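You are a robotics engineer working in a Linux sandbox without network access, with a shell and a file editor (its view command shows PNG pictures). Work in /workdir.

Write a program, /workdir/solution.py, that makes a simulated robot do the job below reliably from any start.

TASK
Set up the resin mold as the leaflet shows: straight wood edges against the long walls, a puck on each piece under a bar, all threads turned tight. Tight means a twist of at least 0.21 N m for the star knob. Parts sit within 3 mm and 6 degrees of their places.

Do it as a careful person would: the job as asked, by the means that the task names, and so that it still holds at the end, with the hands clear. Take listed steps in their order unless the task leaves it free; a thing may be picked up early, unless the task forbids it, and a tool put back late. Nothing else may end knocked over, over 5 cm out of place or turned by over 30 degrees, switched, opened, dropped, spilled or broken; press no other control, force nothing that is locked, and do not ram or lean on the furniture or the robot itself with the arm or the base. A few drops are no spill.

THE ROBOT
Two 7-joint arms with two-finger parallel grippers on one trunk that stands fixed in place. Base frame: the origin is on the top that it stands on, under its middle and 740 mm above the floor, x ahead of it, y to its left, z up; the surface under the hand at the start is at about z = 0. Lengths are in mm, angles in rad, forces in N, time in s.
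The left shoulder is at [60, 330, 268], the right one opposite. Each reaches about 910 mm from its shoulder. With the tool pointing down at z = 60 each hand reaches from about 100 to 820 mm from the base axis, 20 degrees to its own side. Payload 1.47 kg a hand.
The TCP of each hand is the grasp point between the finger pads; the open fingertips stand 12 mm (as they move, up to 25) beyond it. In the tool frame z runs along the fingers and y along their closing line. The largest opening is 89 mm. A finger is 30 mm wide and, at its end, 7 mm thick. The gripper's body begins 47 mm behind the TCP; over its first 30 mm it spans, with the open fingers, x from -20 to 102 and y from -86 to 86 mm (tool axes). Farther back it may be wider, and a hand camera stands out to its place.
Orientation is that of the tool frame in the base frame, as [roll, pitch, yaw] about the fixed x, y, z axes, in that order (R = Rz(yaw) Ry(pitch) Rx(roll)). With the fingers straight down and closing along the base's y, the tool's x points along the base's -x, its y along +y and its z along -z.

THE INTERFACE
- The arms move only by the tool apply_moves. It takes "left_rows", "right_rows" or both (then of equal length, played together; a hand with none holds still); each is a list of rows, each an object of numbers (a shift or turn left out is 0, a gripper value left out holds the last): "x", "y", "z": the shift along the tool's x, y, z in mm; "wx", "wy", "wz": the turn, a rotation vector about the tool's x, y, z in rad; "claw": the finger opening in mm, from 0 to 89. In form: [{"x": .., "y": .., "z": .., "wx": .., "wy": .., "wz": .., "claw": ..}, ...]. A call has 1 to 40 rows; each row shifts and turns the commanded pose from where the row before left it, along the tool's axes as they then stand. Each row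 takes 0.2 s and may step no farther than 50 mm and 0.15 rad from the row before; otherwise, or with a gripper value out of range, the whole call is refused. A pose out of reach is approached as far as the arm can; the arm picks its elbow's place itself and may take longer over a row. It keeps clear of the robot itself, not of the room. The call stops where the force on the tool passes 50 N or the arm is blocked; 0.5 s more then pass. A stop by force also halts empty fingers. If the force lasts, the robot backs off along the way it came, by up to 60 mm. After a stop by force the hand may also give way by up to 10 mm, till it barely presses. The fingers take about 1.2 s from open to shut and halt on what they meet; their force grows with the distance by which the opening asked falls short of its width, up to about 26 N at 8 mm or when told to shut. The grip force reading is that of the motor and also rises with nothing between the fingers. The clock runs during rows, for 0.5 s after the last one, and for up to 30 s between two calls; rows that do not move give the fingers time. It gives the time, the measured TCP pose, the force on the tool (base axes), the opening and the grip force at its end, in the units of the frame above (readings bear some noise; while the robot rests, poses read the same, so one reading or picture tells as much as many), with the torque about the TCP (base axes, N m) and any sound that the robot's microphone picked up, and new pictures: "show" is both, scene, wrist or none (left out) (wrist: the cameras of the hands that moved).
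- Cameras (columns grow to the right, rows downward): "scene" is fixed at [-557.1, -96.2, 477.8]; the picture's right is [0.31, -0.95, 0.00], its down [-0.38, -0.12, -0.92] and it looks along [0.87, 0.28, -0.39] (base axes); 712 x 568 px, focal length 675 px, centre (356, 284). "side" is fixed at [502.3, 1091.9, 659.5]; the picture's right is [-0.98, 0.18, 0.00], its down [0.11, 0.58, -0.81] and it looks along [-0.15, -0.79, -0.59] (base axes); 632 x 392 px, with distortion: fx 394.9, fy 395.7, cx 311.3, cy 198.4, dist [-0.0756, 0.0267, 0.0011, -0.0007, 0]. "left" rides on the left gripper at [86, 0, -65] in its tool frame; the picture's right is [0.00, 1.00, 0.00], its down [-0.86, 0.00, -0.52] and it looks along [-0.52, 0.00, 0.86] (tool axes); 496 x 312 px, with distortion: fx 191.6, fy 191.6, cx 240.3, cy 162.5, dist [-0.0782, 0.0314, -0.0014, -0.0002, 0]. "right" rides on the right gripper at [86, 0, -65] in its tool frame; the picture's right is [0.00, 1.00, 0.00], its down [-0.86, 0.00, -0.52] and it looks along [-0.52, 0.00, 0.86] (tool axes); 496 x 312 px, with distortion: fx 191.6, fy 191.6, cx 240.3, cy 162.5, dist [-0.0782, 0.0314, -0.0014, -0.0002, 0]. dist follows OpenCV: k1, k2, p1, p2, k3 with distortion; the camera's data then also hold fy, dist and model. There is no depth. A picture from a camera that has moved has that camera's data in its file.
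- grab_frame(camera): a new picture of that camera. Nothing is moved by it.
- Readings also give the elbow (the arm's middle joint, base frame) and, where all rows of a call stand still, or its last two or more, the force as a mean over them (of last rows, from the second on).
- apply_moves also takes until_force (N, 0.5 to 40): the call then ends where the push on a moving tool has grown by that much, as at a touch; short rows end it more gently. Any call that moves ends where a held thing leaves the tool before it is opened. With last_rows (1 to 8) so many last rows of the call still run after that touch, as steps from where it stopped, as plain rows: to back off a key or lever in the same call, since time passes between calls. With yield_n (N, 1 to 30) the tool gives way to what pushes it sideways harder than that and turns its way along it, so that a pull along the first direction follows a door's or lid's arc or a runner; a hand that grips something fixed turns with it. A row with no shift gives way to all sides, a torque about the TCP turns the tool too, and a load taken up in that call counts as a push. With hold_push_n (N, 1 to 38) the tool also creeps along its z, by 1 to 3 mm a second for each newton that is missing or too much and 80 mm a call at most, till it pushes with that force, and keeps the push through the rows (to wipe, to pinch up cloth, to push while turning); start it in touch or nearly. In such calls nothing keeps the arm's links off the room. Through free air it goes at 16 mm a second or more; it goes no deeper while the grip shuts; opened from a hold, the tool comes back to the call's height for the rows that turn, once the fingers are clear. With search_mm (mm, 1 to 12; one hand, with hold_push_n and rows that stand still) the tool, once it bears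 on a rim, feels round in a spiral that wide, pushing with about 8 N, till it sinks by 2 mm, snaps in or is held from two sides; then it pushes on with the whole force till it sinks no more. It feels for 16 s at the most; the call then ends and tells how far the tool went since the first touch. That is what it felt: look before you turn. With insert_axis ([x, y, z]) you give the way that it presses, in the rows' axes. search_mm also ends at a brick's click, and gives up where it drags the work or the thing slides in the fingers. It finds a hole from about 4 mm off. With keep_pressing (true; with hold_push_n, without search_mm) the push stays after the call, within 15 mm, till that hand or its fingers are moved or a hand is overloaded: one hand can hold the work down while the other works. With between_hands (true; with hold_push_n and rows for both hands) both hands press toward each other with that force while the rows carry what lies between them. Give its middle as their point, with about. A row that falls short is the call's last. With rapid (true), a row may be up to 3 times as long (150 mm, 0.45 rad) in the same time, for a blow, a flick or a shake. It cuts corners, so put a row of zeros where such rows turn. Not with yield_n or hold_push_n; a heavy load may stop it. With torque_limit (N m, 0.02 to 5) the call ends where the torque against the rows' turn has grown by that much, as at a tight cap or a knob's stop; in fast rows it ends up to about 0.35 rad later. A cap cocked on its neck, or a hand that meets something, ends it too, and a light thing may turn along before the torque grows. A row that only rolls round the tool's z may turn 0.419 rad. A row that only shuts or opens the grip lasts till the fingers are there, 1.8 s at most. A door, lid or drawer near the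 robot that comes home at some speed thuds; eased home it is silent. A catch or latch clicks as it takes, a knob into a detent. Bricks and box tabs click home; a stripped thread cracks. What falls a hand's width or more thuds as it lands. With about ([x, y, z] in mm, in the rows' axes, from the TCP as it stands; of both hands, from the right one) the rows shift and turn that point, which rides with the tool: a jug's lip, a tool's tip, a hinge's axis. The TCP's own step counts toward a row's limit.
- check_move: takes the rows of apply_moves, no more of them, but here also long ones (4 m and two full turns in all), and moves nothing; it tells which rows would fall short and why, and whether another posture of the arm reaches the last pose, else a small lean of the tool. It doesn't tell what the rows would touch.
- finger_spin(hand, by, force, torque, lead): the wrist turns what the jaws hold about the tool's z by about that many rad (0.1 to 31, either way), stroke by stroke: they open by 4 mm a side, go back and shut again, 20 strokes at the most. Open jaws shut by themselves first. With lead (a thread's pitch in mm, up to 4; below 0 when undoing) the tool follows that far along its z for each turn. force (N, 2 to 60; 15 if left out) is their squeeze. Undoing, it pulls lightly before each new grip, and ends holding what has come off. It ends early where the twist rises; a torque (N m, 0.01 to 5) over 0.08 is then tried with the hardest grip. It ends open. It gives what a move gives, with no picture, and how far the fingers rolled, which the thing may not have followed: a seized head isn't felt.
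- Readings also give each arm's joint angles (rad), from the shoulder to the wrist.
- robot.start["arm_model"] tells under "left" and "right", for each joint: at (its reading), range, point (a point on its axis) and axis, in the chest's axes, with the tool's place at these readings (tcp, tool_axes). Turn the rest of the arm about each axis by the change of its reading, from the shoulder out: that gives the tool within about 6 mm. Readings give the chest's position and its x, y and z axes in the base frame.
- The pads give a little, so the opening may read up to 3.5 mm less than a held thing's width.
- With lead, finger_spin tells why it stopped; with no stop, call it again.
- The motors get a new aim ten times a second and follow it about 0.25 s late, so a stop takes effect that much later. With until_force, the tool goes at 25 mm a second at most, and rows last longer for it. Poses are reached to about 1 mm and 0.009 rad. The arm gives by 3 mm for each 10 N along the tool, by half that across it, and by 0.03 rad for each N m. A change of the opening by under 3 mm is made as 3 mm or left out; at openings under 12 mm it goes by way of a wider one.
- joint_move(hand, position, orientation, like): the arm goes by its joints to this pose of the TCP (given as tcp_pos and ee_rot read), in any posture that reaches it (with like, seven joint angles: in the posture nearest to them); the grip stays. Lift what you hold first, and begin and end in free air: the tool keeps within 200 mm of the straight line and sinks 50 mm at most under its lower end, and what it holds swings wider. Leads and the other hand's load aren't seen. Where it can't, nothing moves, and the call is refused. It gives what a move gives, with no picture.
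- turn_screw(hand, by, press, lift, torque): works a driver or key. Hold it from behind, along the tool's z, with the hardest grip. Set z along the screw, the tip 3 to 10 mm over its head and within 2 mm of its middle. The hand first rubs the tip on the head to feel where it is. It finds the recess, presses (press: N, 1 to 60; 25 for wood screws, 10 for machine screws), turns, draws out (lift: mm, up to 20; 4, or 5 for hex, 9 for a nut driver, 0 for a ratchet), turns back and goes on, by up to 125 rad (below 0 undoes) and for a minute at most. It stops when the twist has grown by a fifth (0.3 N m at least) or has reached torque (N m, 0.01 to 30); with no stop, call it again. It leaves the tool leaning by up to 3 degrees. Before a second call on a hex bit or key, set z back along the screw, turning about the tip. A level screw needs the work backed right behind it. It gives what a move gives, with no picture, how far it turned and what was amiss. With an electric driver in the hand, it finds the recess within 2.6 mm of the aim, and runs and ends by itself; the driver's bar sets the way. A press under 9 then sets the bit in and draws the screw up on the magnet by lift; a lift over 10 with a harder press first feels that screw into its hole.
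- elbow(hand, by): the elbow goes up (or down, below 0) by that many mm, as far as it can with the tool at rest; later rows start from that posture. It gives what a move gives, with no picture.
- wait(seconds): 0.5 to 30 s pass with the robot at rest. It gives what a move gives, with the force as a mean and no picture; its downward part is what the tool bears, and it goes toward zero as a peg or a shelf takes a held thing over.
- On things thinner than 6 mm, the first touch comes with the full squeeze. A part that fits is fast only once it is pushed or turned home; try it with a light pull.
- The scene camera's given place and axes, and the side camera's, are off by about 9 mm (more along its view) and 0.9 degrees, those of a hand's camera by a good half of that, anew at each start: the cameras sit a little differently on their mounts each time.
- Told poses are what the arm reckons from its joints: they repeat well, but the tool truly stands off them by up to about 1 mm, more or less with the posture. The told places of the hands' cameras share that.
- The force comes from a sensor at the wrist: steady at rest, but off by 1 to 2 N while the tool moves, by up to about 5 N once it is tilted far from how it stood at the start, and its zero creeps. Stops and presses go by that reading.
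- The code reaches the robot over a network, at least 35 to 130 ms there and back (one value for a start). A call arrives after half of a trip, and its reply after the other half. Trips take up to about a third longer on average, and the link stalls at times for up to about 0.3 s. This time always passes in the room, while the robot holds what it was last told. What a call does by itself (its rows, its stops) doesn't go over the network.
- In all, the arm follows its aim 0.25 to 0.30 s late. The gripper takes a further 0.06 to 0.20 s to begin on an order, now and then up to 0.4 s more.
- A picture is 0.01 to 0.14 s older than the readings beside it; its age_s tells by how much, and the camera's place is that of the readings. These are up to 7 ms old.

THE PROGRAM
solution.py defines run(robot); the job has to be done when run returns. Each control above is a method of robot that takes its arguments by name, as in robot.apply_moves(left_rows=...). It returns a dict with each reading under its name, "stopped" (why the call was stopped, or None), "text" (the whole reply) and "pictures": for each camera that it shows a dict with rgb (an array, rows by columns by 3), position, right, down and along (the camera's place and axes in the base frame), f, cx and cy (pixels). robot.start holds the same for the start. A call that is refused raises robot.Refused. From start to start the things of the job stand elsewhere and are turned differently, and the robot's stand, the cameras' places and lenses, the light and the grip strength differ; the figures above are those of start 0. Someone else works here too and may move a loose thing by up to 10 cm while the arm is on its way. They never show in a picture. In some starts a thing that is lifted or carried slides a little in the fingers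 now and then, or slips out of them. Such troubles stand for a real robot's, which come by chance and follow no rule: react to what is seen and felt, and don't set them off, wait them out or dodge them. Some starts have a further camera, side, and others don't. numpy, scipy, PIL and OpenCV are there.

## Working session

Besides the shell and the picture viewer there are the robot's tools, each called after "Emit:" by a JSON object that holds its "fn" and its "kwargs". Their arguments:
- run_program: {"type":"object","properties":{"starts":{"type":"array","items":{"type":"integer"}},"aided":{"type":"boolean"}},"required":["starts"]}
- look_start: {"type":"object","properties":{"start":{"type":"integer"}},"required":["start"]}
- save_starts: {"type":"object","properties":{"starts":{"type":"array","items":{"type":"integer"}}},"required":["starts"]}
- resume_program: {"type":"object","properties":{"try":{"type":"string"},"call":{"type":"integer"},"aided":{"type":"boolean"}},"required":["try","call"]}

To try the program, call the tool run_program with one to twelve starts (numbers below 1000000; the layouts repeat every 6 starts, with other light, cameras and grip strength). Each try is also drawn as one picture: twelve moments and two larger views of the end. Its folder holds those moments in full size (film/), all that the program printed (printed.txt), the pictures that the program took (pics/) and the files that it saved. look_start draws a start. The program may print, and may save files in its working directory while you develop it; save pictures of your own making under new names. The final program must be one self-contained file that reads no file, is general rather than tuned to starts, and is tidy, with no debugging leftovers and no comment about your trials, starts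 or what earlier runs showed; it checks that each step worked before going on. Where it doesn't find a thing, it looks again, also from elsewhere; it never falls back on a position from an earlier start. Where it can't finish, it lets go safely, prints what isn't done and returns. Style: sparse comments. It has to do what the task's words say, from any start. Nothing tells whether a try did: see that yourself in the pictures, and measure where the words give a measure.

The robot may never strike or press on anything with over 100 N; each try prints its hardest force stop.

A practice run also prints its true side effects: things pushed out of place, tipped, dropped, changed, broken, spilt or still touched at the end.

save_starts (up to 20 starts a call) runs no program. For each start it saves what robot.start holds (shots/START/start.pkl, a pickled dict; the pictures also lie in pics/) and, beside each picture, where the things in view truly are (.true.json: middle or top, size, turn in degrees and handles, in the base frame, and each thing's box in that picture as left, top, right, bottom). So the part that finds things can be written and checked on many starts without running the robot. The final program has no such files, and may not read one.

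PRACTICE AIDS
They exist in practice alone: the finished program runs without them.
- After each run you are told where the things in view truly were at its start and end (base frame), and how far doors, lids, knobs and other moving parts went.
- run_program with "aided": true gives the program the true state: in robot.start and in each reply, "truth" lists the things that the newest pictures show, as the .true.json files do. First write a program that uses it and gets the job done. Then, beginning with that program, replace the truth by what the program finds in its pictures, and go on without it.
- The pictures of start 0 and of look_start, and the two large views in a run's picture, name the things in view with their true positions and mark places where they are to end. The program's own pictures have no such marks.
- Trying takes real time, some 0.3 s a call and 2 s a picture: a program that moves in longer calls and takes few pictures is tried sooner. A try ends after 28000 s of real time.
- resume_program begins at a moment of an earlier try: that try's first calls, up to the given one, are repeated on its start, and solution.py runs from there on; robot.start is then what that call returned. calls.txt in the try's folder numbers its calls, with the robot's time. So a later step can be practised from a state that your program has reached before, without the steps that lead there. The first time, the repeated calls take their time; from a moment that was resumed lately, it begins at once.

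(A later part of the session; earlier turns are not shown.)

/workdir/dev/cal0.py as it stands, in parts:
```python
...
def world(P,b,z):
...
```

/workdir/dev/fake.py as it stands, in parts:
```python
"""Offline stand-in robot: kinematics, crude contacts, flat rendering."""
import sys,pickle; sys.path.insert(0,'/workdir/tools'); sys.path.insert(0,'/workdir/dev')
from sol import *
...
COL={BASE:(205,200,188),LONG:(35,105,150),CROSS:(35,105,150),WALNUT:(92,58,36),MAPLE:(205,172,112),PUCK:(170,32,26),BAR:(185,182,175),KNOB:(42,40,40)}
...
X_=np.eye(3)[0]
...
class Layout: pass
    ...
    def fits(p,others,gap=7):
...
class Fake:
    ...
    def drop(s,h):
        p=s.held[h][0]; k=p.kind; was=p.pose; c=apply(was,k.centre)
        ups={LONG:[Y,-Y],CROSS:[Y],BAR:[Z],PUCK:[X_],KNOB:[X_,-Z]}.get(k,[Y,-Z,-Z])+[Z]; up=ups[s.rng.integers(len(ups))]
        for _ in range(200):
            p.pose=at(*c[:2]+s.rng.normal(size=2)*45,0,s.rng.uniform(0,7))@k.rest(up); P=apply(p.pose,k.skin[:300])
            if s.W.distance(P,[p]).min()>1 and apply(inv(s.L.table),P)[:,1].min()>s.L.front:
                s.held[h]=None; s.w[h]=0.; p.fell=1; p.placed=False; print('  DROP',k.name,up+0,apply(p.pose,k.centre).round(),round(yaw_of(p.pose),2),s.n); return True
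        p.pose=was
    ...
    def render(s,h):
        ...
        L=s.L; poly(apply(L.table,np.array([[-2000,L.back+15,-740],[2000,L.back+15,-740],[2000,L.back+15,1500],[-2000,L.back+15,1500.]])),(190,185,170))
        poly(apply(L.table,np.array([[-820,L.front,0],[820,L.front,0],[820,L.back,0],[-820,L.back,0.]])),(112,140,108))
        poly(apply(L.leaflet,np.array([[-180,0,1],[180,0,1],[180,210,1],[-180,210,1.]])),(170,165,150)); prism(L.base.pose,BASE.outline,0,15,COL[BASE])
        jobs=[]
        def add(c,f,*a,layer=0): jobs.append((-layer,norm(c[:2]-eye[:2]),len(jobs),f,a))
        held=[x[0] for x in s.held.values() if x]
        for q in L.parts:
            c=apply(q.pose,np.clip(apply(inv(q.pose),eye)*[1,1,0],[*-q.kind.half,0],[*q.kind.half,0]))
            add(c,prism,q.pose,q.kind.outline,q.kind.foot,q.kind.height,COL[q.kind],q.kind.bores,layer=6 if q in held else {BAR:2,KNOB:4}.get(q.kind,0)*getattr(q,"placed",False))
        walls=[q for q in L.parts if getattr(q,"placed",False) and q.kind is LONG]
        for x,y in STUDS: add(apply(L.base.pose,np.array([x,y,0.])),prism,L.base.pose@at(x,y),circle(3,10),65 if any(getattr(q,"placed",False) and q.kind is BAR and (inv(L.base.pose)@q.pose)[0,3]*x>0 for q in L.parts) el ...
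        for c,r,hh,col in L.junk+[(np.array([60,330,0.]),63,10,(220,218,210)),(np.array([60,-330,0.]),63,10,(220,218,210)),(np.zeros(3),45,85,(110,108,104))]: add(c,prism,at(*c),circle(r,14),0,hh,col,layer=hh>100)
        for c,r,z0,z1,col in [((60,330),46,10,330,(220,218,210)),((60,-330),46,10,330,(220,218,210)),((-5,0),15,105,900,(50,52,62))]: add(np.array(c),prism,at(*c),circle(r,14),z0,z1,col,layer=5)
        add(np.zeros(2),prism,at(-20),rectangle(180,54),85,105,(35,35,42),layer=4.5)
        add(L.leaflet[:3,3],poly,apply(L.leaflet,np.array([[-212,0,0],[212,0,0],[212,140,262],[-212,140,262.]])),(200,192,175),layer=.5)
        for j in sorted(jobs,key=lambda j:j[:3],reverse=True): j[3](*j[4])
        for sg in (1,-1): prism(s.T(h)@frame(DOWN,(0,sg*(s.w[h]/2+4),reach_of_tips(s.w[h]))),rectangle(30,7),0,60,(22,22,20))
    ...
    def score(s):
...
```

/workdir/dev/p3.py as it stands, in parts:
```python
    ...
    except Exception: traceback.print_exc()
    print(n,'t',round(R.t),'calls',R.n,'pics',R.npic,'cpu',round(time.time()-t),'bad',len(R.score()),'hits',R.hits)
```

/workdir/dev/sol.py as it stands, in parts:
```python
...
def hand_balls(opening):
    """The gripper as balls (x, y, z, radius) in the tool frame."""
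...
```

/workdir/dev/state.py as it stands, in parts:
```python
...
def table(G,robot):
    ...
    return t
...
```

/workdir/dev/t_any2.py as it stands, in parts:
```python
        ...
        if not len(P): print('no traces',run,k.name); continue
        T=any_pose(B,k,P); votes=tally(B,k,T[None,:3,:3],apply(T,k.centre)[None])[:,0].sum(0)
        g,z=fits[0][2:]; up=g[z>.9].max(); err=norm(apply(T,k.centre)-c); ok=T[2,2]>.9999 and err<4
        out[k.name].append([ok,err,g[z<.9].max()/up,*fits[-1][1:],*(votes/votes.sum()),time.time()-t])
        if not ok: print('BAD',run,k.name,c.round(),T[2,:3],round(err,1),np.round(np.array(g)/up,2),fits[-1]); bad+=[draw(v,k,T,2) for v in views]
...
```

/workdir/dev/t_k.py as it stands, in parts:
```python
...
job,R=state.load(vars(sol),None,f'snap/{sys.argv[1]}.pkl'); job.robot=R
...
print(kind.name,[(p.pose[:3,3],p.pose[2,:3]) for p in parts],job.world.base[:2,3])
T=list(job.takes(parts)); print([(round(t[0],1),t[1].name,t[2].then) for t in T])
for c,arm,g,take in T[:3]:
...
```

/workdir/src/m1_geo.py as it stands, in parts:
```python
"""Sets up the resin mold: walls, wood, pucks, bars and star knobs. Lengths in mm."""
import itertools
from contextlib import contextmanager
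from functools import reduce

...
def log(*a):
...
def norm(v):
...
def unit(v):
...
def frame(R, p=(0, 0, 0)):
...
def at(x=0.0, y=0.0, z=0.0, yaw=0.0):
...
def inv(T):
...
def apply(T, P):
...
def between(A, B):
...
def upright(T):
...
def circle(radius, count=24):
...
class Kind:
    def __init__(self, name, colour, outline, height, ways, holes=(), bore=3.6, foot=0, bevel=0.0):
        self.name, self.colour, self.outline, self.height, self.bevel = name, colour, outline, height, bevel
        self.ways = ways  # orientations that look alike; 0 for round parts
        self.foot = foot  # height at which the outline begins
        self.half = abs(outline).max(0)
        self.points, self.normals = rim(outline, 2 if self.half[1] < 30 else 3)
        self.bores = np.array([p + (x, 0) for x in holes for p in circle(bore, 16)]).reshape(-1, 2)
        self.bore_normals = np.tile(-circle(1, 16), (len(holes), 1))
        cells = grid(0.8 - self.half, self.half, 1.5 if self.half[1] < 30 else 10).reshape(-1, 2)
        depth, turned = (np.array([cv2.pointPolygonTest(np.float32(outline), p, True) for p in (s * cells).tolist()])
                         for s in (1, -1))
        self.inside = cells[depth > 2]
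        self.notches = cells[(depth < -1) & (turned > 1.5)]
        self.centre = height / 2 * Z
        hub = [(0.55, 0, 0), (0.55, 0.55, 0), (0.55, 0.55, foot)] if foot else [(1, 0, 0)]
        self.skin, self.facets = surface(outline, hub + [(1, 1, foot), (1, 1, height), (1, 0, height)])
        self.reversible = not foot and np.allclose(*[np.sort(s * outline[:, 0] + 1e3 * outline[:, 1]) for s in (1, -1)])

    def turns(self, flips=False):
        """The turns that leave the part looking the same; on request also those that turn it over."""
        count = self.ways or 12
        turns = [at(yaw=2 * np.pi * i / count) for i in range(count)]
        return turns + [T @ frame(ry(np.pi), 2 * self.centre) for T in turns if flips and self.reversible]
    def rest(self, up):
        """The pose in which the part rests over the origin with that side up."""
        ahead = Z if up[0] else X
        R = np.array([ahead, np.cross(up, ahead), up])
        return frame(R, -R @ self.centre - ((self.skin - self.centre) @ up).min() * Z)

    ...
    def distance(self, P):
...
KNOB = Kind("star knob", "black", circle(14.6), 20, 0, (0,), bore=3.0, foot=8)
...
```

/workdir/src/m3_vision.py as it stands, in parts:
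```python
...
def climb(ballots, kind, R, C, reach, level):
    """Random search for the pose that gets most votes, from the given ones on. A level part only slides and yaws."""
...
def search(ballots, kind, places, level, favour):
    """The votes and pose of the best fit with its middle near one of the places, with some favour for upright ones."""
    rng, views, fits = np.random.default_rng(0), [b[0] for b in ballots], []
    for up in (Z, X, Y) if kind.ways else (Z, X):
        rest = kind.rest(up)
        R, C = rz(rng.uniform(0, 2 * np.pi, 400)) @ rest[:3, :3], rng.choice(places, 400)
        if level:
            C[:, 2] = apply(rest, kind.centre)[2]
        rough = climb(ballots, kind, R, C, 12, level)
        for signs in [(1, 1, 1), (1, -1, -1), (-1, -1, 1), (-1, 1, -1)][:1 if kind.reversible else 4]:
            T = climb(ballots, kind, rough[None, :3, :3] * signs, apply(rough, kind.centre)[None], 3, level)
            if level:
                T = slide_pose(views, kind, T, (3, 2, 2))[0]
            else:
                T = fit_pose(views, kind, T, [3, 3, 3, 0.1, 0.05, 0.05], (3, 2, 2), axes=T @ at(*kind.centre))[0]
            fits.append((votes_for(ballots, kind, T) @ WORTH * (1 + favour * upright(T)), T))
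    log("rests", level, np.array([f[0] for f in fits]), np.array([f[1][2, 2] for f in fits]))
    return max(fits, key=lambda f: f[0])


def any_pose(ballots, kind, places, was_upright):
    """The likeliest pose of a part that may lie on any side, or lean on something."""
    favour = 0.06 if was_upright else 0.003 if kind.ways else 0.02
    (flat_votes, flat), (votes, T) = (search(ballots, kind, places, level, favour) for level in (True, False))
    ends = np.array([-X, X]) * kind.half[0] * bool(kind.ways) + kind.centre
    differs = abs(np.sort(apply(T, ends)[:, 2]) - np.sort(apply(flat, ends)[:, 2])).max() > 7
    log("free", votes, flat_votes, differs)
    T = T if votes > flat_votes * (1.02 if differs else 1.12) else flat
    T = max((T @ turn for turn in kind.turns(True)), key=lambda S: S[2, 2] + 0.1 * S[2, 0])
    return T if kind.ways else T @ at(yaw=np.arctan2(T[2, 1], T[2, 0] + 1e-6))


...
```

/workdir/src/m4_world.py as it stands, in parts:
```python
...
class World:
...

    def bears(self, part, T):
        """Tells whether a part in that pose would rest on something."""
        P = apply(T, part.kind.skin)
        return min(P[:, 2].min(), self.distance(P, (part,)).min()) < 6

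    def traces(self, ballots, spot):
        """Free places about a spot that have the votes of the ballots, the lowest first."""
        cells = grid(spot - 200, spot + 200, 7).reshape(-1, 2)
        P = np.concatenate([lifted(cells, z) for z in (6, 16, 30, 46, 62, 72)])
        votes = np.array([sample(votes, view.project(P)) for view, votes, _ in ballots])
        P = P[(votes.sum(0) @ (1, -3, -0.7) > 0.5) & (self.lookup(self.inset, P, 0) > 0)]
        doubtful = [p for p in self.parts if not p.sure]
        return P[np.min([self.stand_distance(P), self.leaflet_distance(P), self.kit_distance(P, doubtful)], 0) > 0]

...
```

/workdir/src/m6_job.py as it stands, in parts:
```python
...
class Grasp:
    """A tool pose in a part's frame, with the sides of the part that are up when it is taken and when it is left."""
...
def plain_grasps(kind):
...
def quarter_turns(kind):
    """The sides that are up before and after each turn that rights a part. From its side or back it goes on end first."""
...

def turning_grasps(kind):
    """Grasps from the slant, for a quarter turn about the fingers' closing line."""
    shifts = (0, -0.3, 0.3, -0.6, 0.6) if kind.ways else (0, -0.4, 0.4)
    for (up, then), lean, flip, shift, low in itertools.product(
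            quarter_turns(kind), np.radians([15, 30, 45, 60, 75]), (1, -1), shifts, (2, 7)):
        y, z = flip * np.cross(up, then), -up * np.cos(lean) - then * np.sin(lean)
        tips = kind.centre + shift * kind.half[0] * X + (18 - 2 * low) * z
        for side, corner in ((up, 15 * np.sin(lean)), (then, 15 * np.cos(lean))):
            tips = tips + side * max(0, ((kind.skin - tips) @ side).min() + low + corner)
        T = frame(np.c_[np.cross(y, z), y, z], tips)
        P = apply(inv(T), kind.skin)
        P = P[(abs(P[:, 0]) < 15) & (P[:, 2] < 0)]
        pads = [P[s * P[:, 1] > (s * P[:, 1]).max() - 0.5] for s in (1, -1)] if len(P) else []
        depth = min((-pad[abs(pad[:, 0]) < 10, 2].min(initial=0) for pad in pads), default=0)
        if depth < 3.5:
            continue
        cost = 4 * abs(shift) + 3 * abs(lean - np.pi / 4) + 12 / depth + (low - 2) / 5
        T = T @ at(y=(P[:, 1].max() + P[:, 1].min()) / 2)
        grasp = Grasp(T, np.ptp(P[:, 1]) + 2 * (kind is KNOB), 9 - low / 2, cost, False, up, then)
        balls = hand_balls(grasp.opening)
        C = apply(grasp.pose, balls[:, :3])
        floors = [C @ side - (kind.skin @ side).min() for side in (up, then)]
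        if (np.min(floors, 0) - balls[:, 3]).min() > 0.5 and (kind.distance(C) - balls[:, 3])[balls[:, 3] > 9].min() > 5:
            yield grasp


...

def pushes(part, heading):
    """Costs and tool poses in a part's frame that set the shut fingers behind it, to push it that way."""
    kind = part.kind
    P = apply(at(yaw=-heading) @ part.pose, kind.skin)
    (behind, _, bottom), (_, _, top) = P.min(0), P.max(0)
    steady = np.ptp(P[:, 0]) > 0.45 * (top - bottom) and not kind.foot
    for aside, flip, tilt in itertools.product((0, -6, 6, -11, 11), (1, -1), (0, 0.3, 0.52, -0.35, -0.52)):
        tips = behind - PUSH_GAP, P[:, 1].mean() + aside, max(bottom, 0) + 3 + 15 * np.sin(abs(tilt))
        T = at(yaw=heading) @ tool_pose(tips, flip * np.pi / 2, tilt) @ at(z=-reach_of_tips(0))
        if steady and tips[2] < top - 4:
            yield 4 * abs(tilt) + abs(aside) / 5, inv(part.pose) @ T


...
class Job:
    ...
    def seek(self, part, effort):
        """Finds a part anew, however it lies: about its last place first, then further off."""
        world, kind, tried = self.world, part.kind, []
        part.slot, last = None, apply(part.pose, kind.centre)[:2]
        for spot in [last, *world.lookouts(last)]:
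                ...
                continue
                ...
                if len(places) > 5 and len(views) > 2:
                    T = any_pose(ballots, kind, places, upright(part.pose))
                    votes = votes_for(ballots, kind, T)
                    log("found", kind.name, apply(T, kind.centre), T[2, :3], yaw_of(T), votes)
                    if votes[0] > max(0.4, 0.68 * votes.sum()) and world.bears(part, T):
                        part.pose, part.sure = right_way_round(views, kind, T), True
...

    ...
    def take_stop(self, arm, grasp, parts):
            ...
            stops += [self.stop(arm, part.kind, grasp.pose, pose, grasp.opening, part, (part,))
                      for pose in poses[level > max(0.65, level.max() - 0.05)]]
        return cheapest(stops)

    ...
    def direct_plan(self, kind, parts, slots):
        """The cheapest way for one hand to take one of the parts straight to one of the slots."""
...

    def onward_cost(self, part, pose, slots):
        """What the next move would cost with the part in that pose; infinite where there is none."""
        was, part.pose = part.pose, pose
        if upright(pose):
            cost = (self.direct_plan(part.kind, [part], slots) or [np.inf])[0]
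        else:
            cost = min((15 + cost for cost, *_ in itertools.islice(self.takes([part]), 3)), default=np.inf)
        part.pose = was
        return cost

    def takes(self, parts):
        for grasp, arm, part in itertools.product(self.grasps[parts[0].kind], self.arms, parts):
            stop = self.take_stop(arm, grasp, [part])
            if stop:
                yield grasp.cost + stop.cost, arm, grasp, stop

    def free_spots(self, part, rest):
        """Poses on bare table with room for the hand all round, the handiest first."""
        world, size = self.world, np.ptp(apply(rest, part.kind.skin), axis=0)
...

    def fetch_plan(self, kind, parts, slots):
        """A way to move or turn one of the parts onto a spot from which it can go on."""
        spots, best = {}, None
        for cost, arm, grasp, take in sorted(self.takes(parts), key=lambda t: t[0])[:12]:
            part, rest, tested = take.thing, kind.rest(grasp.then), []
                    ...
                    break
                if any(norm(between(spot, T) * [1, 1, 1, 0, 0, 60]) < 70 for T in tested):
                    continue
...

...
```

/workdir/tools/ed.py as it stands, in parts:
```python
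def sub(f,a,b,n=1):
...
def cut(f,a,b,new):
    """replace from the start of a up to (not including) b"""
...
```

```bash
cd /workdir && cat > /tmp/e5.py <<'EOF'
import sys; sys.path.insert(0,'/workdir/tools')
from ed import *
f='src/m6_job.py'
cut(f,'def turning_grasps(kind):','def pushes','''def toppled_grasp(kind, up, toward, then, lean, flip, shift, low):
    """A grasp that leans from one side of a part toward another; None unless it holds and clears the table."""
    y, z = flip * np.cross(up, toward), -up * np.cos(lean) - toward * np.sin(lean)
    tips = kind.centre + shift * kind.half[0] * X + (18 - 2 * low) * z
    if up[0] and then[0]:
        tips = tips + up * max(0, kind.half[0] - 30)
    for side in (up, then):
        tips = tips + side * max(0, ((kind.skin - tips) @ side).min() + low + 15 * norm(np.cross(side, z)))
    T = frame(np.c_[np.cross(y, z), y, z], tips)
    P = apply(inv(T), kind.skin)
    P = P[(abs(P[:, 0]) < 15) & (P[:, 2] < 0)]
    pads = [P[s * P[:, 1] > (s * P[:, 1]).max() - 0.5] for s in (1, -1)] if len(P) else []
    depth = min((-pad[abs(pad[:, 0]) < 10, 2].min(initial=0) for pad in pads), default=0)
    if depth < 3.5:
        return None
    cost = 4 * abs(shift) + 3 * abs(lean - np.pi / 4 * (1 - up @ then)) + 12 / depth + (low - 2) / 5
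    T = T @ at(y=(P[:, 1].max() + P[:, 1].min()) / 2)
    grasp = Grasp(T, np.ptp(P[:, 1]) + 2 * (kind is KNOB), 9 - low / 2, cost, False, up, then)
    balls = hand_balls(grasp.opening)
    C, r = apply(grasp.pose, balls[:, :3]), balls[:, 3]
    floor = min((C @ side - r).min() - (kind.skin @ side).min() for side in (up, then))
    return grasp if floor > 0.5 and (kind.distance(C) - r)[r > 9].min() > 5 else None


def grasps(kind):
    """The plain grasps, and those that turn a toppled part by a quarter or carry it as it lies."""
    found = list(plain_grasps(kind))
    shifts = (0, -0.3, 0.3, -0.6, 0.6) if kind.ways else (0, -0.4, 0.4)
    for (up, toward), *options in itertools.product(quarter_turns(kind), (1, -1), shifts, (2, 7)):
        found += [toppled_grasp(kind, up, toward, toward, lean, *options) for lean in np.radians([15, 30, 45, 60, 75])]
        found += [toppled_grasp(kind, up, toward, up, lean, *options) for lean in (0, 0.35)]
    return sorted(filter(None, found), key=lambda g: g.cost)


def detour(up):
    """The cost of the turns that are still needed with that side up."""
    return 0 if up[2] > 0 else 15 if up[0] else 30


''')
sub(f,'steady = np.ptp(P[:, 0]) > 0.45 * (top - bottom) and not kind.foot','steady = np.ptp(P[:, 0]) > 0.45 * (top - bottom) and not (kind.foot and upright(part.pose))')
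cut(f,'    def onward_cost(','    def free_spots','''    def onward_cost(self, part, pose, slots):
        """What the next move toward a slot would cost with the part in that pose; infinite where there is none."""
        was, part.pose = part.pose, pose
        if upright(pose):
            cost = (self.direct_plan(part.kind, [part], slots) or [np.inf])[0]
        else:
            turning = [g for g in self.grasps[part.kind] if not g.up @ g.then]
            cost = min((take[0] for take in itertools.islice(self.takes(turning, [part]), 3)), default=np.inf)
        part.pose = was
        return cost

    def takes(self, grasps, parts):
        for grasp, arm, part in itertools.product(grasps, self.arms, parts):
            stop = self.take_stop(arm, grasp, [part])
            if stop:
                yield grasp.cost + stop.cost, arm, grasp, stop

''')
cut(f,'        spots, best = {}, None\n        for cost, arm, grasp, take in sorted','                if any(norm(between(spot','''        spots, tries, best = {}, Counter(), None
        for cost, arm, grasp, take in sorted(self.takes(self.grasps[kind], parts), key=lambda t: t[0] + detour(t[2].then)):
            part, rest, tested = take.thing, kind.rest(grasp.then), []
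            key, cost = (part, *grasp.then), cost + detour(grasp.then)
            tries[key] += 1
            if key not in spots:
                spots[key] = self.free_spots(part, rest)
            for spot in spots[key][:600] if tries[key] <= max(4, 12 / len(parts)) else ():
                if len(tested) == 4 or (best and cost > best[0] - 9.5):
                    break
''')
sub('src/m1_geo.py','import itertools\n','import itertools\nfrom collections import Counter\n')
f='dev/fake.py'
sub(f,'''            add(c,prism,q.pose,q.kind.outline''','''            if q.kind.foot: add(c,prism,q.pose,circle(8),0,8,COL[q.kind])
            add(c,prism,q.pose,q.kind.outline''')
sub('dev/t_k.py','job.takes(parts)','job.takes(job.grasps[kind],parts)')
EOF
python /tmp/e5.py && python tools/build.py && cd dev && rm -f snap/* && (OMP_NUM_THREADS=1 timeout 570 python -u p3.py -d0.3 0 1 > a.log 2>&1 & OMP_NUM_THREADS=1 timeout 570 python -u p3.py -d0.3 3 4 > b.log 2>&1; wait; cat > ../tools/fl.py <<'EOF'
import sys,re
last=None;n=0
for f in sys.argv[1:]:
    for l in open(f):
        l=l.rstrip().replace('np.float64','').replace('-0.0','0').replace('.0,',',').replace('.0]',']')
        if 'slipped' in l: continue
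        l=re.sub(r'(spot \S+ \S+ \S+) \[.*?\] \[.*?\]( \[.*?\] \[.*?\]).*',r'\1\2',l); l=re.sub(r'(\.\d\d)\d+',r'\1',l)
        k=re.sub(r'[-\d.]+','',l)
        n=n+1 if k==last else 0; last=k
        if n<2: print(l[:330])
EOF
python ../tools/fl.py a.log b.log)
```

```text
2074 lines
  DROP long wall [0. 1. 0.] [540. 440.  10.] 0.67 68
  found long wall [540.6, 439.6, 10] [0, 1, 0] -2.46 [1.2, 0, 0]
  long wall left [553, 424] -> [507, 530] spot 0.7 2.8 1.8 [0, 1, 0] [1, 0, 0]
  long wall left [508, 529] -> [400, 460] spot 1.3 2.3 2.2 [1, 0, 0] [0, 0, 1]
  DROP cross wall [0. 0. 1.] [309.  71.  20.] -0.71 179
  found cross wall [309.5, 70.9, 20] [0, 0, 1] -0.71 [1, 0, 0]
  push plan 3.91 right [139.1, 280.8] [-67, -71.5] [1.4, 0.4, 0, 1.9, 0.4, 0.7, 1.8]
  found walnut piece [82.8, 221.1, 12] [0, 0, 1] -2.32 [1.2, 0, 0]
  walnut piece right [83, 221] -> [100, 160] spot 1.4 3.0 3.8 [0, 0, 1] [0, 0, 1]
  DROP walnut piece [0. 1. 0.] [ 89. 153.  20.] 0.59 271
  found walnut piece [88.6, 153.2, 20.5] [0, 1, 0] 0.59 [1.1, 0, 0]
  walnut piece right [82, 163] -> [60, 124] spot 0.3 3.0 3.7 [0, 1, 0] [1, 0, 0]
  walnut piece right [59, 124] -> [70, 130] spot 0.5 2.6 2.1 [1, 0, 0] [0, 0, 1]
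  maple piece right [89, -43] -> [160, 70] spot 3.4 1.5 2.3 [0, 0, 1] [0, 0, 1]
  DROP maple piece [ 0.  0. -1.] [116. -64.  12.] -2.03 383
  found maple piece [116.1, -64.6, 12] [0, 0, -1] -2.02 [1.2, 0, 0]
  maple piece right [116, -65] -> [190, 82] spot 3.2 2.0 3.5 [0, 0, -1] [-1, 0, 0]
  maple piece left [190, 82] -> [160, 100] spot 0.5 2.6 2.9 [-1, 0, 0] [0, 0, 1]
  misfit 2.26
  DROP puck [0. 0. 1.] [ 293. -126.    8.] 2.94 534
  found puck [292.5, -126.4, 8] [0, 0, 1] -2.11 [1, 0, 0.1]
  misfit 2.42
  DROP puck [1. 0. 0.] [471. 108.  12.] 0.0 601
  found puck [471.3, 108.4, 12.4] [1, 0, 0] 0.0 [0.8, 0, 0.1]
  puck right [465, 113] -> [123, 14] spot 0.9 2.5 3.6 [1, 0, 0] [1, 0, 0]
  puck right [123, 14] -> [160, 40] spot 3.4 1.9 2.4 [1, 0, 0] [0, 0, 1]
  DROP clamp bar [0. 0. 1.] [215.  25.   5.] 0.4 694
  found clamp bar [215.6, 25.2, 5] [0, 0, 1] -2.74 [1.2, 0.1, 0]
  DROP star knob [0. 0. 1.] [150. 329.  10.] 0.54 826
  found star knob [149.9, 328.8, 10] [0, 0, 1] -1.46 [0.9, 0.1, 0.1]
  DROP star knob [ 0.  0. -1.] [263. 248.  10.] -2.41 855
  found star knob [262.4, 247.8, 10] [0, 0, -1] 1.01 [0.8, 0.1, 0.1]
  star knob right [262, 248] -> [241, 275] spot 3.3 2.1 2.4 [0, 0, -1] [1, 0, 0]
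  star knob left [241, 275] -> [280, 10] spot 2.1 2.9 2.4 [1, 0, 0] [0, 0, 1]
  star knob right [150, 329] -> [190, 70] spot 3.7 7.0 1.6 [0, 0, 1] [0, 0, 1]
0 t 2201 calls 1002 pics 240 cpu 342 bad 1 hits {('world', 'rows', 'right'): (237, (-1.0), [291, 210, 47], (3.5)), ('world', 'rows', 'left'): (772, (-6.2), [379, 118, 82], (3.5)), ('table', 'rows', 'left'): (902, (-0.8), [267, 24, 3], (3.5))}
  DROP cross wall [0. 1. 0.] [634. 224.   6.] 0.13 110
  found cross wall [633.7, 224.3, 6] [0, -1, 0] 0.12 [1.4, 0, 0]
  cross wall left [636, 204] -> [593, 230] spot 2.0 2.5 2.1 [0, 1, 0] [1, 0, 0]
  cross wall left [628, 211] -> [580, 250] spot 0.3 2.9 1.8 [1, 0, 0] [0, 0, 1]
  DROP maple piece [0. 0. 1.] [469.  51.  12.] 1.25 290
  found maple piece [469, 50.8, 12] [0, 0, 1] 1.24 [1.1, 0, 0]
  misfit 2.19
  DROP puck [0. 0. 1.] [312. -29.   8.] -2.55 381
  found puck [312.2, -29, 8] [0, 0, 1] -1.99 [1, 0, 0.1]
  misfit 2.53
  puck left [136, -280] -> [190, 40] spot 6.5 2.4 1.5 [0, 0, 1] [0, 0, 1]
  misfit 2.20
  DROP clamp bar [0. 0. 1.] [347. -58.   5.] -2.51 535
  found clamp bar [346.4, -58.2, 5] [0, 0, 1] 0.63 [1.3, 0.1, 0]
  DROP star knob [0. 0. 1.] [474.  46.  10.] -0.52 575
  found star knob [473.6, 46.5, 10] [0, 0, 1] -2.82 [1, 0.1, 0.1]
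  DROP cross wall [0. 0. 1.] [270. -68.  20.] 0.63 114
  found cross wall [269.6, -68.4, 20] [0, 0, 1] -2.50 [1, 0, 0]
  misfit 2.10
  DROP puck [1. 0. 0.] [336.   2.  12.] 0.0 302
  found puck [336.7, 1.3, 12.4] [1, 0, 0] 0.0 [0.9, 0, 0.1]
  puck left [344, 4] -> [310, 40] spot 3.4 1.5 2.4 [1, 0, 0] [0, 0, 1]
  DROP clamp bar [0. 0. 1.] [ 685. -281.    5.] 1.67 437
  found clamp bar [685.3, -281, 5] [0, 0, 1] 1.67 [1.3, 0.1, 0]
  trouble the star knob is not where it was 473
  found star knob [401.5, -283.5, 10] [0, 0, 1] 1.04 [0.8, 0.1, 0.2]
  DROP star knob [1. 0. 0.] [ 419. -326.   14.] 0.0 494
  found star knob [419, -326, 14.5] [1, 0, 0] 0.0 [0.8, 0.1, 0.1]
  star knob right [409, -329] -> [340, -280] spot 0.8 2.8 2.5 [1, 0, 0] [1, 0, 0]
  star knob right [340, -280] -> [340, -290] spot 2.1 2.2 2.6 [1, 0, 0] [0, 0, 1]
  DROP star knob [1. 0. 0.] [ 396. -282.   14.] 0.0 549
  found star knob [396.4, -282.1, 14.5] [1, 0, 0] 0.0 [0.8, 0.1, 0.1]
  star knob right [389, -288] -> [155, -41] spot 0.8 2.1 2.2 [1, 0, 0] [1, 0, 0]
  star knob left [155, -41] -> [190, -50] spot 2.1 1.8 2.2 [1, 0, 0] [0, 0, 1]
  DROP star knob [0. 0. 1.] [529. -85.  10.] -1.08 690
  found star knob [530.4, -84.9, 18.5] [0.4, 0, -0.9] -3.06 [0.9, 0.1, 0.2]
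  star knob right [534, -85] -> [215, -71] spot 3.3 2.3 1.6 [0, 0, -1] [1, 0, 0]
  star knob left [215, -73] -> [220, -80] spot 2.1 2.3 2.7 [1, 0, 0] [0, 0, 1]
  trouble the star knob did not go in 823
  trouble the star knob did not go in 922
  trouble the star knob did not get tight 1091
  trouble the star knob did not get tight 1142
3 t 2985 calls 1316 pics 283 cpu 243 bad 1 hits {('world', 'rows', 'right'): (513, (-1.8), [413, -348, 18], (3.5)), ('table', 'rows', 'right'): (518, (-1.5), [359, -302, 2], (3.5)), ('askew', 'star knob'): (733, (0.97)), ('table', 'rows', 'left'): (732, (-0.7), [214, -61, 3], (3.5)), ('drop', 'clamp bar', 'right'): (1187, (53.12
  DROP long wall [0. 0. 1.] [486. 125.  20.] 1.04 61
  found long wall [485.7, 125.6, 20] [0, 0, 1] 1.03 [0.7, 0, 0]
  DROP walnut piece [0. 1. 0.] [166. 141.  20.] 1.94 176
  found walnut piece [165.7, 140.7, 20.5] [0, 1, 0] 1.94 [1, 0, 0]
  walnut piece left [155, 136] -> [140, 196] spot 1.2 1.8 3.2 [0, 1, 0] [-1, 0, 0]
  walnut piece left [140, 196] -> [370, 460] spot 1.9 3.5 3.8 [-1, 0, 0] [0, 0, 1]
  maple piece right [101, -29] -> [130, 40] spot 2.2 2.1 1.7 [0, 0, 1] [0, 0, 1]
  DROP puck [0. 0. 1.] [354.  17.   8.] -0.44 374
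  found puck [353.9, 17.2, 8] [0, 0, 1] -0.90 [1, 0, 0.1]
  misfit 2.20
  DROP puck [0. 0. 1.] [381.  -6.   8.] 0.41 455
  found puck [381.3, -6, 8] [0, 0, 1] -1.95 [1, 0, 0.1]
  misfit 2.53
  misfit 2.48
  DROP clamp bar [0. 0. 1.] [204.  45.   5.] -1.02 549
  found clamp bar [203.7, 44.3, 5] [0, 0, 1] -1.02 [1.3, 0.1, 0]
  DROP star knob [1. 0. 0.] [295. 288.  14.] 0.0 728
  found star knob [471.7, 192.5, 59.2] [0.6, 0, 0.8] -0.94 [0.2, 0, 0.1]
  found star knob [350.6, 143.9, 72.7] [1, 0, -0.2] -2.14 [0.1, 0, 0]
  push plan -6.79 right [290.7, 297.2] [26.9, 26.9] [1.2, 0.8, 0.1, 1.2, 0, 1.2, 2]
  found star knob [305.8, 299.2, 14.5] [1, 0, 0] 0.0 [0.7, 0.1, 0.1]
  push plan -6.62 right [301, 307.9] [26.9, 26.9] [1.2, 0.8, -0.1, 1.1, 0.1, 1.2, -1.2]
  found star knob [316.7, 310, 14.5] [1, 0, 0] 0.0 [0.5, 0.1, 0.1]
  push plan -6.20 right [311.9, 318.8] [26.9, 26.9] [1.2, 0.9, 0, 0.9, 0, 1.3, 2]
  found star knob [327.5, 320.6, 14.5] [1, 0, 0] 0.49 [0.7, 0.1, 0.1]
  push plan -7.24 left [322.8, 329.5] [62.2, 75.7] [-1.3, -0.9, 1.1, 2.7, 0.9, 1.2, -1.5]
```

```bash
cd /workdir && cat > /tmp/e6.py <<'EOF'
import sys; sys.path.insert(0,'/workdir/tools')
from ed import *
f='src/m1_geo.py'
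sub(f,'''for s in (1, -1)])

    def turns''','''for s in (1, -1)])
        sides = [Z, X, Y] if ways else [Z, X]
        # The sides that can be up when it rests.
        self.sides = sides if self.reversible else sides + ([-Z, unit(1.15 * X + Z)] if foot else [-Z, -X, -Y])

    def turns''')
sub(f,'ahead = Z if up[0] else X','ahead = unit(Z - up[2] * up) if up[0] else X')
f='src/m3_vision.py'
sub(f,'    for up in (Z, X, Y) if kind.ways else (Z, X):\n','    for up in kind.sides:\n')
sub(f,'''        for signs in [(1, 1, 1), (1, -1, -1), (-1, -1, 1), (-1, 1, -1)][:1 if kind.reversible else 4]:
            T = climb(ballots, kind, rough[None, :3, :3] * signs, apply(rough, kind.centre)[None], 3, level)
''','''        for turn in (0,) if kind.reversible else (0, np.pi):
            R = rough[None, :3, :3] @ Rot.from_rotvec(turn * up).as_matrix()
            T = climb(ballots, kind, R, apply(rough, kind.centre)[None], 3, level)
''')
cut(f,'def any_pose(','    T = max((T @ turn','''def any_pose(ballots, kind, places, was_upright, propped):
    """The likeliest pose of a part that may lie on any side, or lean on something where propped(pose) holds."""
    favour = 0.06 if was_upright else 0.003 if kind.ways else 0.02
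    flat_votes, flat = max(search(ballots, kind, places, True, favour), key=lambda f: f[0])
    leaning = [f for f in search(ballots, kind, places, False, favour) if propped(f[1])]
    votes, T = max(leaning, key=lambda f: f[0], default=(0, flat))
    ends = np.array([-X, X]) * kind.half[0] * bool(kind.ways) + kind.centre
    differs = abs(np.sort(apply(T, ends)[:, 2]) - np.sort(apply(flat, ends)[:, 2])).max() > 7
    log("free", votes, flat_votes, differs)
    T = T if votes > flat_votes * (1.02 if differs else 1.12) else flat
''')
sub(f,'''    return max(fits, key=lambda f: f[0])
''','''    return fits
''')
sub(f,'''"""The votes and pose of the best fit with its middle near one of the places, with some favour for upright ones."""''','''"""Votes and poses of the best fits with their middle near one of the places, with some favour for upright ones."""''')
f='src/m4_world.py'
cut(f,'    def bears(','    def traces','''    def props(self, part, T):
        """Tells whether a part in that pose would touch something."""
        return -7 < self.distance(apply(T, part.kind.skin), (part,)).min() < 5

''')
f='src/m6_job.py'
sub(f,'T = any_pose(ballots, kind, places, upright(part.pose))','T = any_pose(ballots, kind, places, upright(part.pose), lambda S: world.props(part, S))')
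sub(f,' and world.bears(part, T):',':')
sub(f,'level > max(0.65,','level > max(0.6,')
f='dev/fake.py'
sub(f,'KNOB:[X_,-Z]}','KNOB:[X_,-Z,KNOB.sides[-1]]}')
sub('dev/p3.py',"'bad',len(R.score())","'bad',R.score()")
sub('dev/t_any2.py','T=any_pose(B,k,P)','T=any_pose(B,k,P,False,lambda S:W.props(part,S))')
sub('dev/t_any2.py','*fits[-1][1:],','fits[-1][1]/fits[-1][2],fits[-1][3],')
EOF
python /tmp/e6.py && python tools/build.py && cd dev && rm -f snap/* && (OMP_NUM_THREADS=1 timeout 570 python -u p3.py -d0.3 0 3 > a.log 2>&1 & OMP_NUM_THREADS=1 timeout 560 python t_any2.py 028_start62 028_start63 028_start64 028_start66 028_start67 028_start68 028_start70 > b.log 2>&1; wait; python ../tools/fl.py a.log | grep -i "knob\|hits"; cat b.log)
```

```text
2079 lines
  DROP star knob [ 0.  0. -1.] [112. 169.  10.] -1.76 787
  found star knob [111.6, 169.4, 10] [0, 0, -1] 2.21 [1, 0.1, 0.1]
  star knob right [112, 169] -> [195, 61] spot 3.3 2.0 1.7 [0, 0, -1] [1, 0, 0]
  star knob right [195, 61] -> [190, 70] spot 2.1 1.9 5.1 [1, 0, 0] [0, 0, 1]
  trouble the star knob did not go in 939
0 t 2196 calls 1031 pics 244 cpu 330 bad [] hits {('world', 'rows', 'right'): (237, (-1.0), [291, 210, 47], (3.5)), ('world', 'rows', 'left'): (620, (-4.2), [500, 160, 20], (6.0))}
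  trouble the star knob is not where it was 473
  found star knob [401.5, -283.5, 10] [0, 0, 1] 1.04 [0.8, 0.1, 0.2]
  DROP star knob [1. 0. 0.] [ 419. -326.   14.] 0.0 494
  found star knob [419, -326, 14.5] [1, 0, 0] 0.0 [0.8, 0.1, 0.1]
  star knob right [409, -329] -> [340, -280] spot 0.8 2.8 2.5 [1, 0, 0] [1, 0, 0]
  star knob right [340, -280] -> [340, -290] spot 2.1 2.2 2.6 [1, 0, 0] [0, 0, 1]
  DROP star knob [1. 0. 0.] [ 396. -282.   14.] 0.0 549
  found star knob [396.4, -282.1, 14.5] [1, 0, 0] 0.0 [0.8, 0.1, 0.1]
  star knob right [389, -288] -> [155, -41] spot 0.8 2.1 2.2 [1, 0, 0] [1, 0, 0]
  star knob left [155, -41] -> [190, -50] spot 2.1 1.8 2.2 [1, 0, 0] [0, 0, 1]
  DROP star knob [0.75 0.    0.65] [529. -85.  13.] 2.07 690
  found star knob [528.5, -85.6, 12.6] [0.8, 0, 0.7] 2.20 [0.7, 0.1, 0.2]
  star knob right [524, -80] -> [310, 40] spot 2.1 2.1 1.6 [0, 0, 1] [0, 0, 1]
  trouble the star knob did not get tight 808
3 t 1980 calls 859 pics 202 cpu 194 bad [('clamp bar', (112.5))] hits {('world', 'rows', 'right'): (513, (-1.8), [413, -348, 18], (3.5)), ('table', 'rows', 'right'): (518, (-1.5), [359, -302, 2], (3.5)), ('drop', 'clamp bar', 'right'): (849, (54.99))}
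puck 13 ok 13.0
   med [0.49  0.901 0.    0.    0.813 0.025 0.162 0.912] 
   max [1.754 0.927 0.    0.    0.847 0.036 0.193 1.117] 
   min [0.055 0.854 0.    0.    0.78  0.017 0.127 0.867]
star knob 20 ok 20.0
   med [0.476 0.967 0.    0.    0.868 0.086 0.046 3.116] 
   max [1.919 0.999 0.    0.    0.896 0.136 0.067 3.602] 
   min [0.032 0.938 0.    0.    0.799 0.064 0.03  2.711]
cross wall 7 ok 7.0
   med [0.328 0.642 0.    0.    0.931 0.014 0.052 1.514] 
   max [1.872 0.767 0.839 0.    0.945 0.02  0.056 1.828] 
   min [0.082 0.516 0.    0.    0.926 0.012 0.044 1.409]
walnut piece 8 ok 8.0
   med [0.192 0.966 0.    0.    0.943 0.017 0.037 4.748] 
   max [0.512 0.978 0.    0.    0.959 0.03  0.049 5.645] 
   min [0.028 0.942 0.    0.    0.925 0.014 0.025 4.27 ]
maple piece 11 ok 11.0
   med [0.385 0.951 0.    0.    0.963 0.012 0.026 4.805] 
   max [1.503 0.955 1.008 0.    0.969 0.016 0.033 5.857] 
   min [0.064 0.941 0.    0.    0.953 0.01  0.02  4.37 ]
clamp bar 10 ok 10.0
   med [1.19  0.659 0.    0.    0.903 0.076 0.021 1.252] 
   max [1.812 0.82  0.205 1.    0.933 0.099 0.131 1.564] 
   min [0.117 0.602 0.    0.    0.788 0.055 0.012 1.14 ]
long wall 3 ok 3.0
   med [0.471 0.777 0.877 1.    0.955 0.007 0.038 1.533] 
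   max [1.481 0.857 0.918 1.    0.971 0.011 0.039 1.548] 
   min [0.076 0.703 0.    0.    0.951 0.005 0.024 1.507]
```

```bash
cd /workdir/dev && ls snap | grep -E '^3_7|^0_[69]' | tr '\n' ' '; grep -B4 -A3 " 60[0-9]$\| 61[0-9]$" a.log | cut -c1-150 | head -12; S=$(ls snap | grep '^3_7' | tail -1 | sed 's/.pkl//'); OMP_NUM_THREADS=1 timeout 100 python -u p3.py -vv -1 $S 2>&1 | cut -c1-170 | head -40
```

```text
0_608.pkl 0_624.pkl 0_645.pkl 0_663.pkl 0_681.pkl 0_953.pkl 0_97.pkl 0_991.pkl 3_720.pkl 3_757.pkl   DROP puck [0. 0. 1.] [ 294. -127.    8.] 2.94 534
  trouble the puck slipped out 535
  found puck [293.6, -127.5, 8.0] [0.0, 0.0, 1.0] -2.111845015926943 [1.0, 0.0, 0.1]
  misfit 2.405109520564214
  DROP puck [1. 0. 0.] [506. 172.  12.] 0.0 601
  trouble the puck slipped out 602
  found puck [506.2, 171.6, 12.4] [1.0, 0.0, 0.0] 0.0 [1.0, 0.0, 0.1]
  push plan -8.214021908877903 left [498.4, 169.6] [69.3, 69.3] [0.7, 0.3, -0.5, 2.0, 0.2, 0.9, 2.5]
  found puck [559.2, 223.9, 12.4] [1.0, 0.0, 0.0] 0.0 [0.9, 0.0, 0.1]
  @
  star knob right [340.0, -290.0] -> [526.0, -140.0] slot 0.0 2.3 1.6 [0.2, -0.2, -0.1, 2.9, -0.0, 0.4, 0.2] [0.4, 0.3, -0.1, 2.1, 0.0, 0.8, 0.0]
  held [0.3, -0.1, -0.1, -0.0, -0.0, 0.0] 36 [-0.0, -0.1, -0.4, -0.0, -0.0, 0.0] 36
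  base [0.1, 0.3, -0.3, 0.0, -0.0, -0.0] 222 [0.2, 0.4]
  off [-0.1, 0.2, 0.0, -0.0, -0.0, -0.0]
  held [0.0, -0.0, -0.0, -0.0, -0.0, -0.0] 34 [-0.3, -0.0, -0.3, -0.0, -0.0, -0.0] 35
  base [-0.1, 0.0, -0.4, 0.0, -0.0, -0.0] 196 [0.2, 0.4]
  off [0.2, 0.3, 0.0, -0.0, 0.0, -0.0]
  left -0.8059186992752956
  stroke [526.4, -139.2, 100.5] -2.24597718301041 30.45125853228965 [0, 0, 0]
  stroke [526.4, -139.1, 100.2] -2.243770521101825 30.451258532607234 [0, 0, 0]
  stroke [526.2, -139.4, 99.2] -2.2415883716567278 30.451258532929522 [0, 0, 0]
  stroke [526.1, -139.6, 98.3] -2.2394300760827264 30.451258533256862 [0, 0, 0]
  stroke [526.2, -139.6, 98.0] -2.2372949723651 30.451258533589588 [0, 0, 0]
  stroke [526.3, -139.6, 96.8] -2.235182393620525 30.451258533928026 [0, 0, 0]
  stroke [526.0, -139.7, 96.4] -2.233091667065295 30.451258534272476 [0, 0, 0]
  stroke [526.3, -139.6, 95.4] -2.2310221133531587 30.45125853462327 [0, 0, 0]
  stroke [526.4, -139.6, 95.0] -2.228973046240742 30.45125853498073 [0, 0, 0]
  spin [526.1, -139.5, 94.7] the twist at the wrist rose to the torque asked None
  base [0.5, 0.5, -0.1, 0.0, 0.0, 0.0] 129 [0.3, 0.4]
  free z [-0.4, -0.6, 0.1, 0.0, -0.0, 0.0]
  left at [-0.4, -0.7, 0.0, 0.0, 0.0, 0.0] 40 [1.0, 0.9]
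3 t 1711 calls 794 pics 199 cpu 3 bad [] hits {('world', 'rows', 'right'): (513, np.float64(-1.8), [413.0, -348.0, 18.0], np.float64(3.5)), ('table', 'rows', 'right'): (5
```

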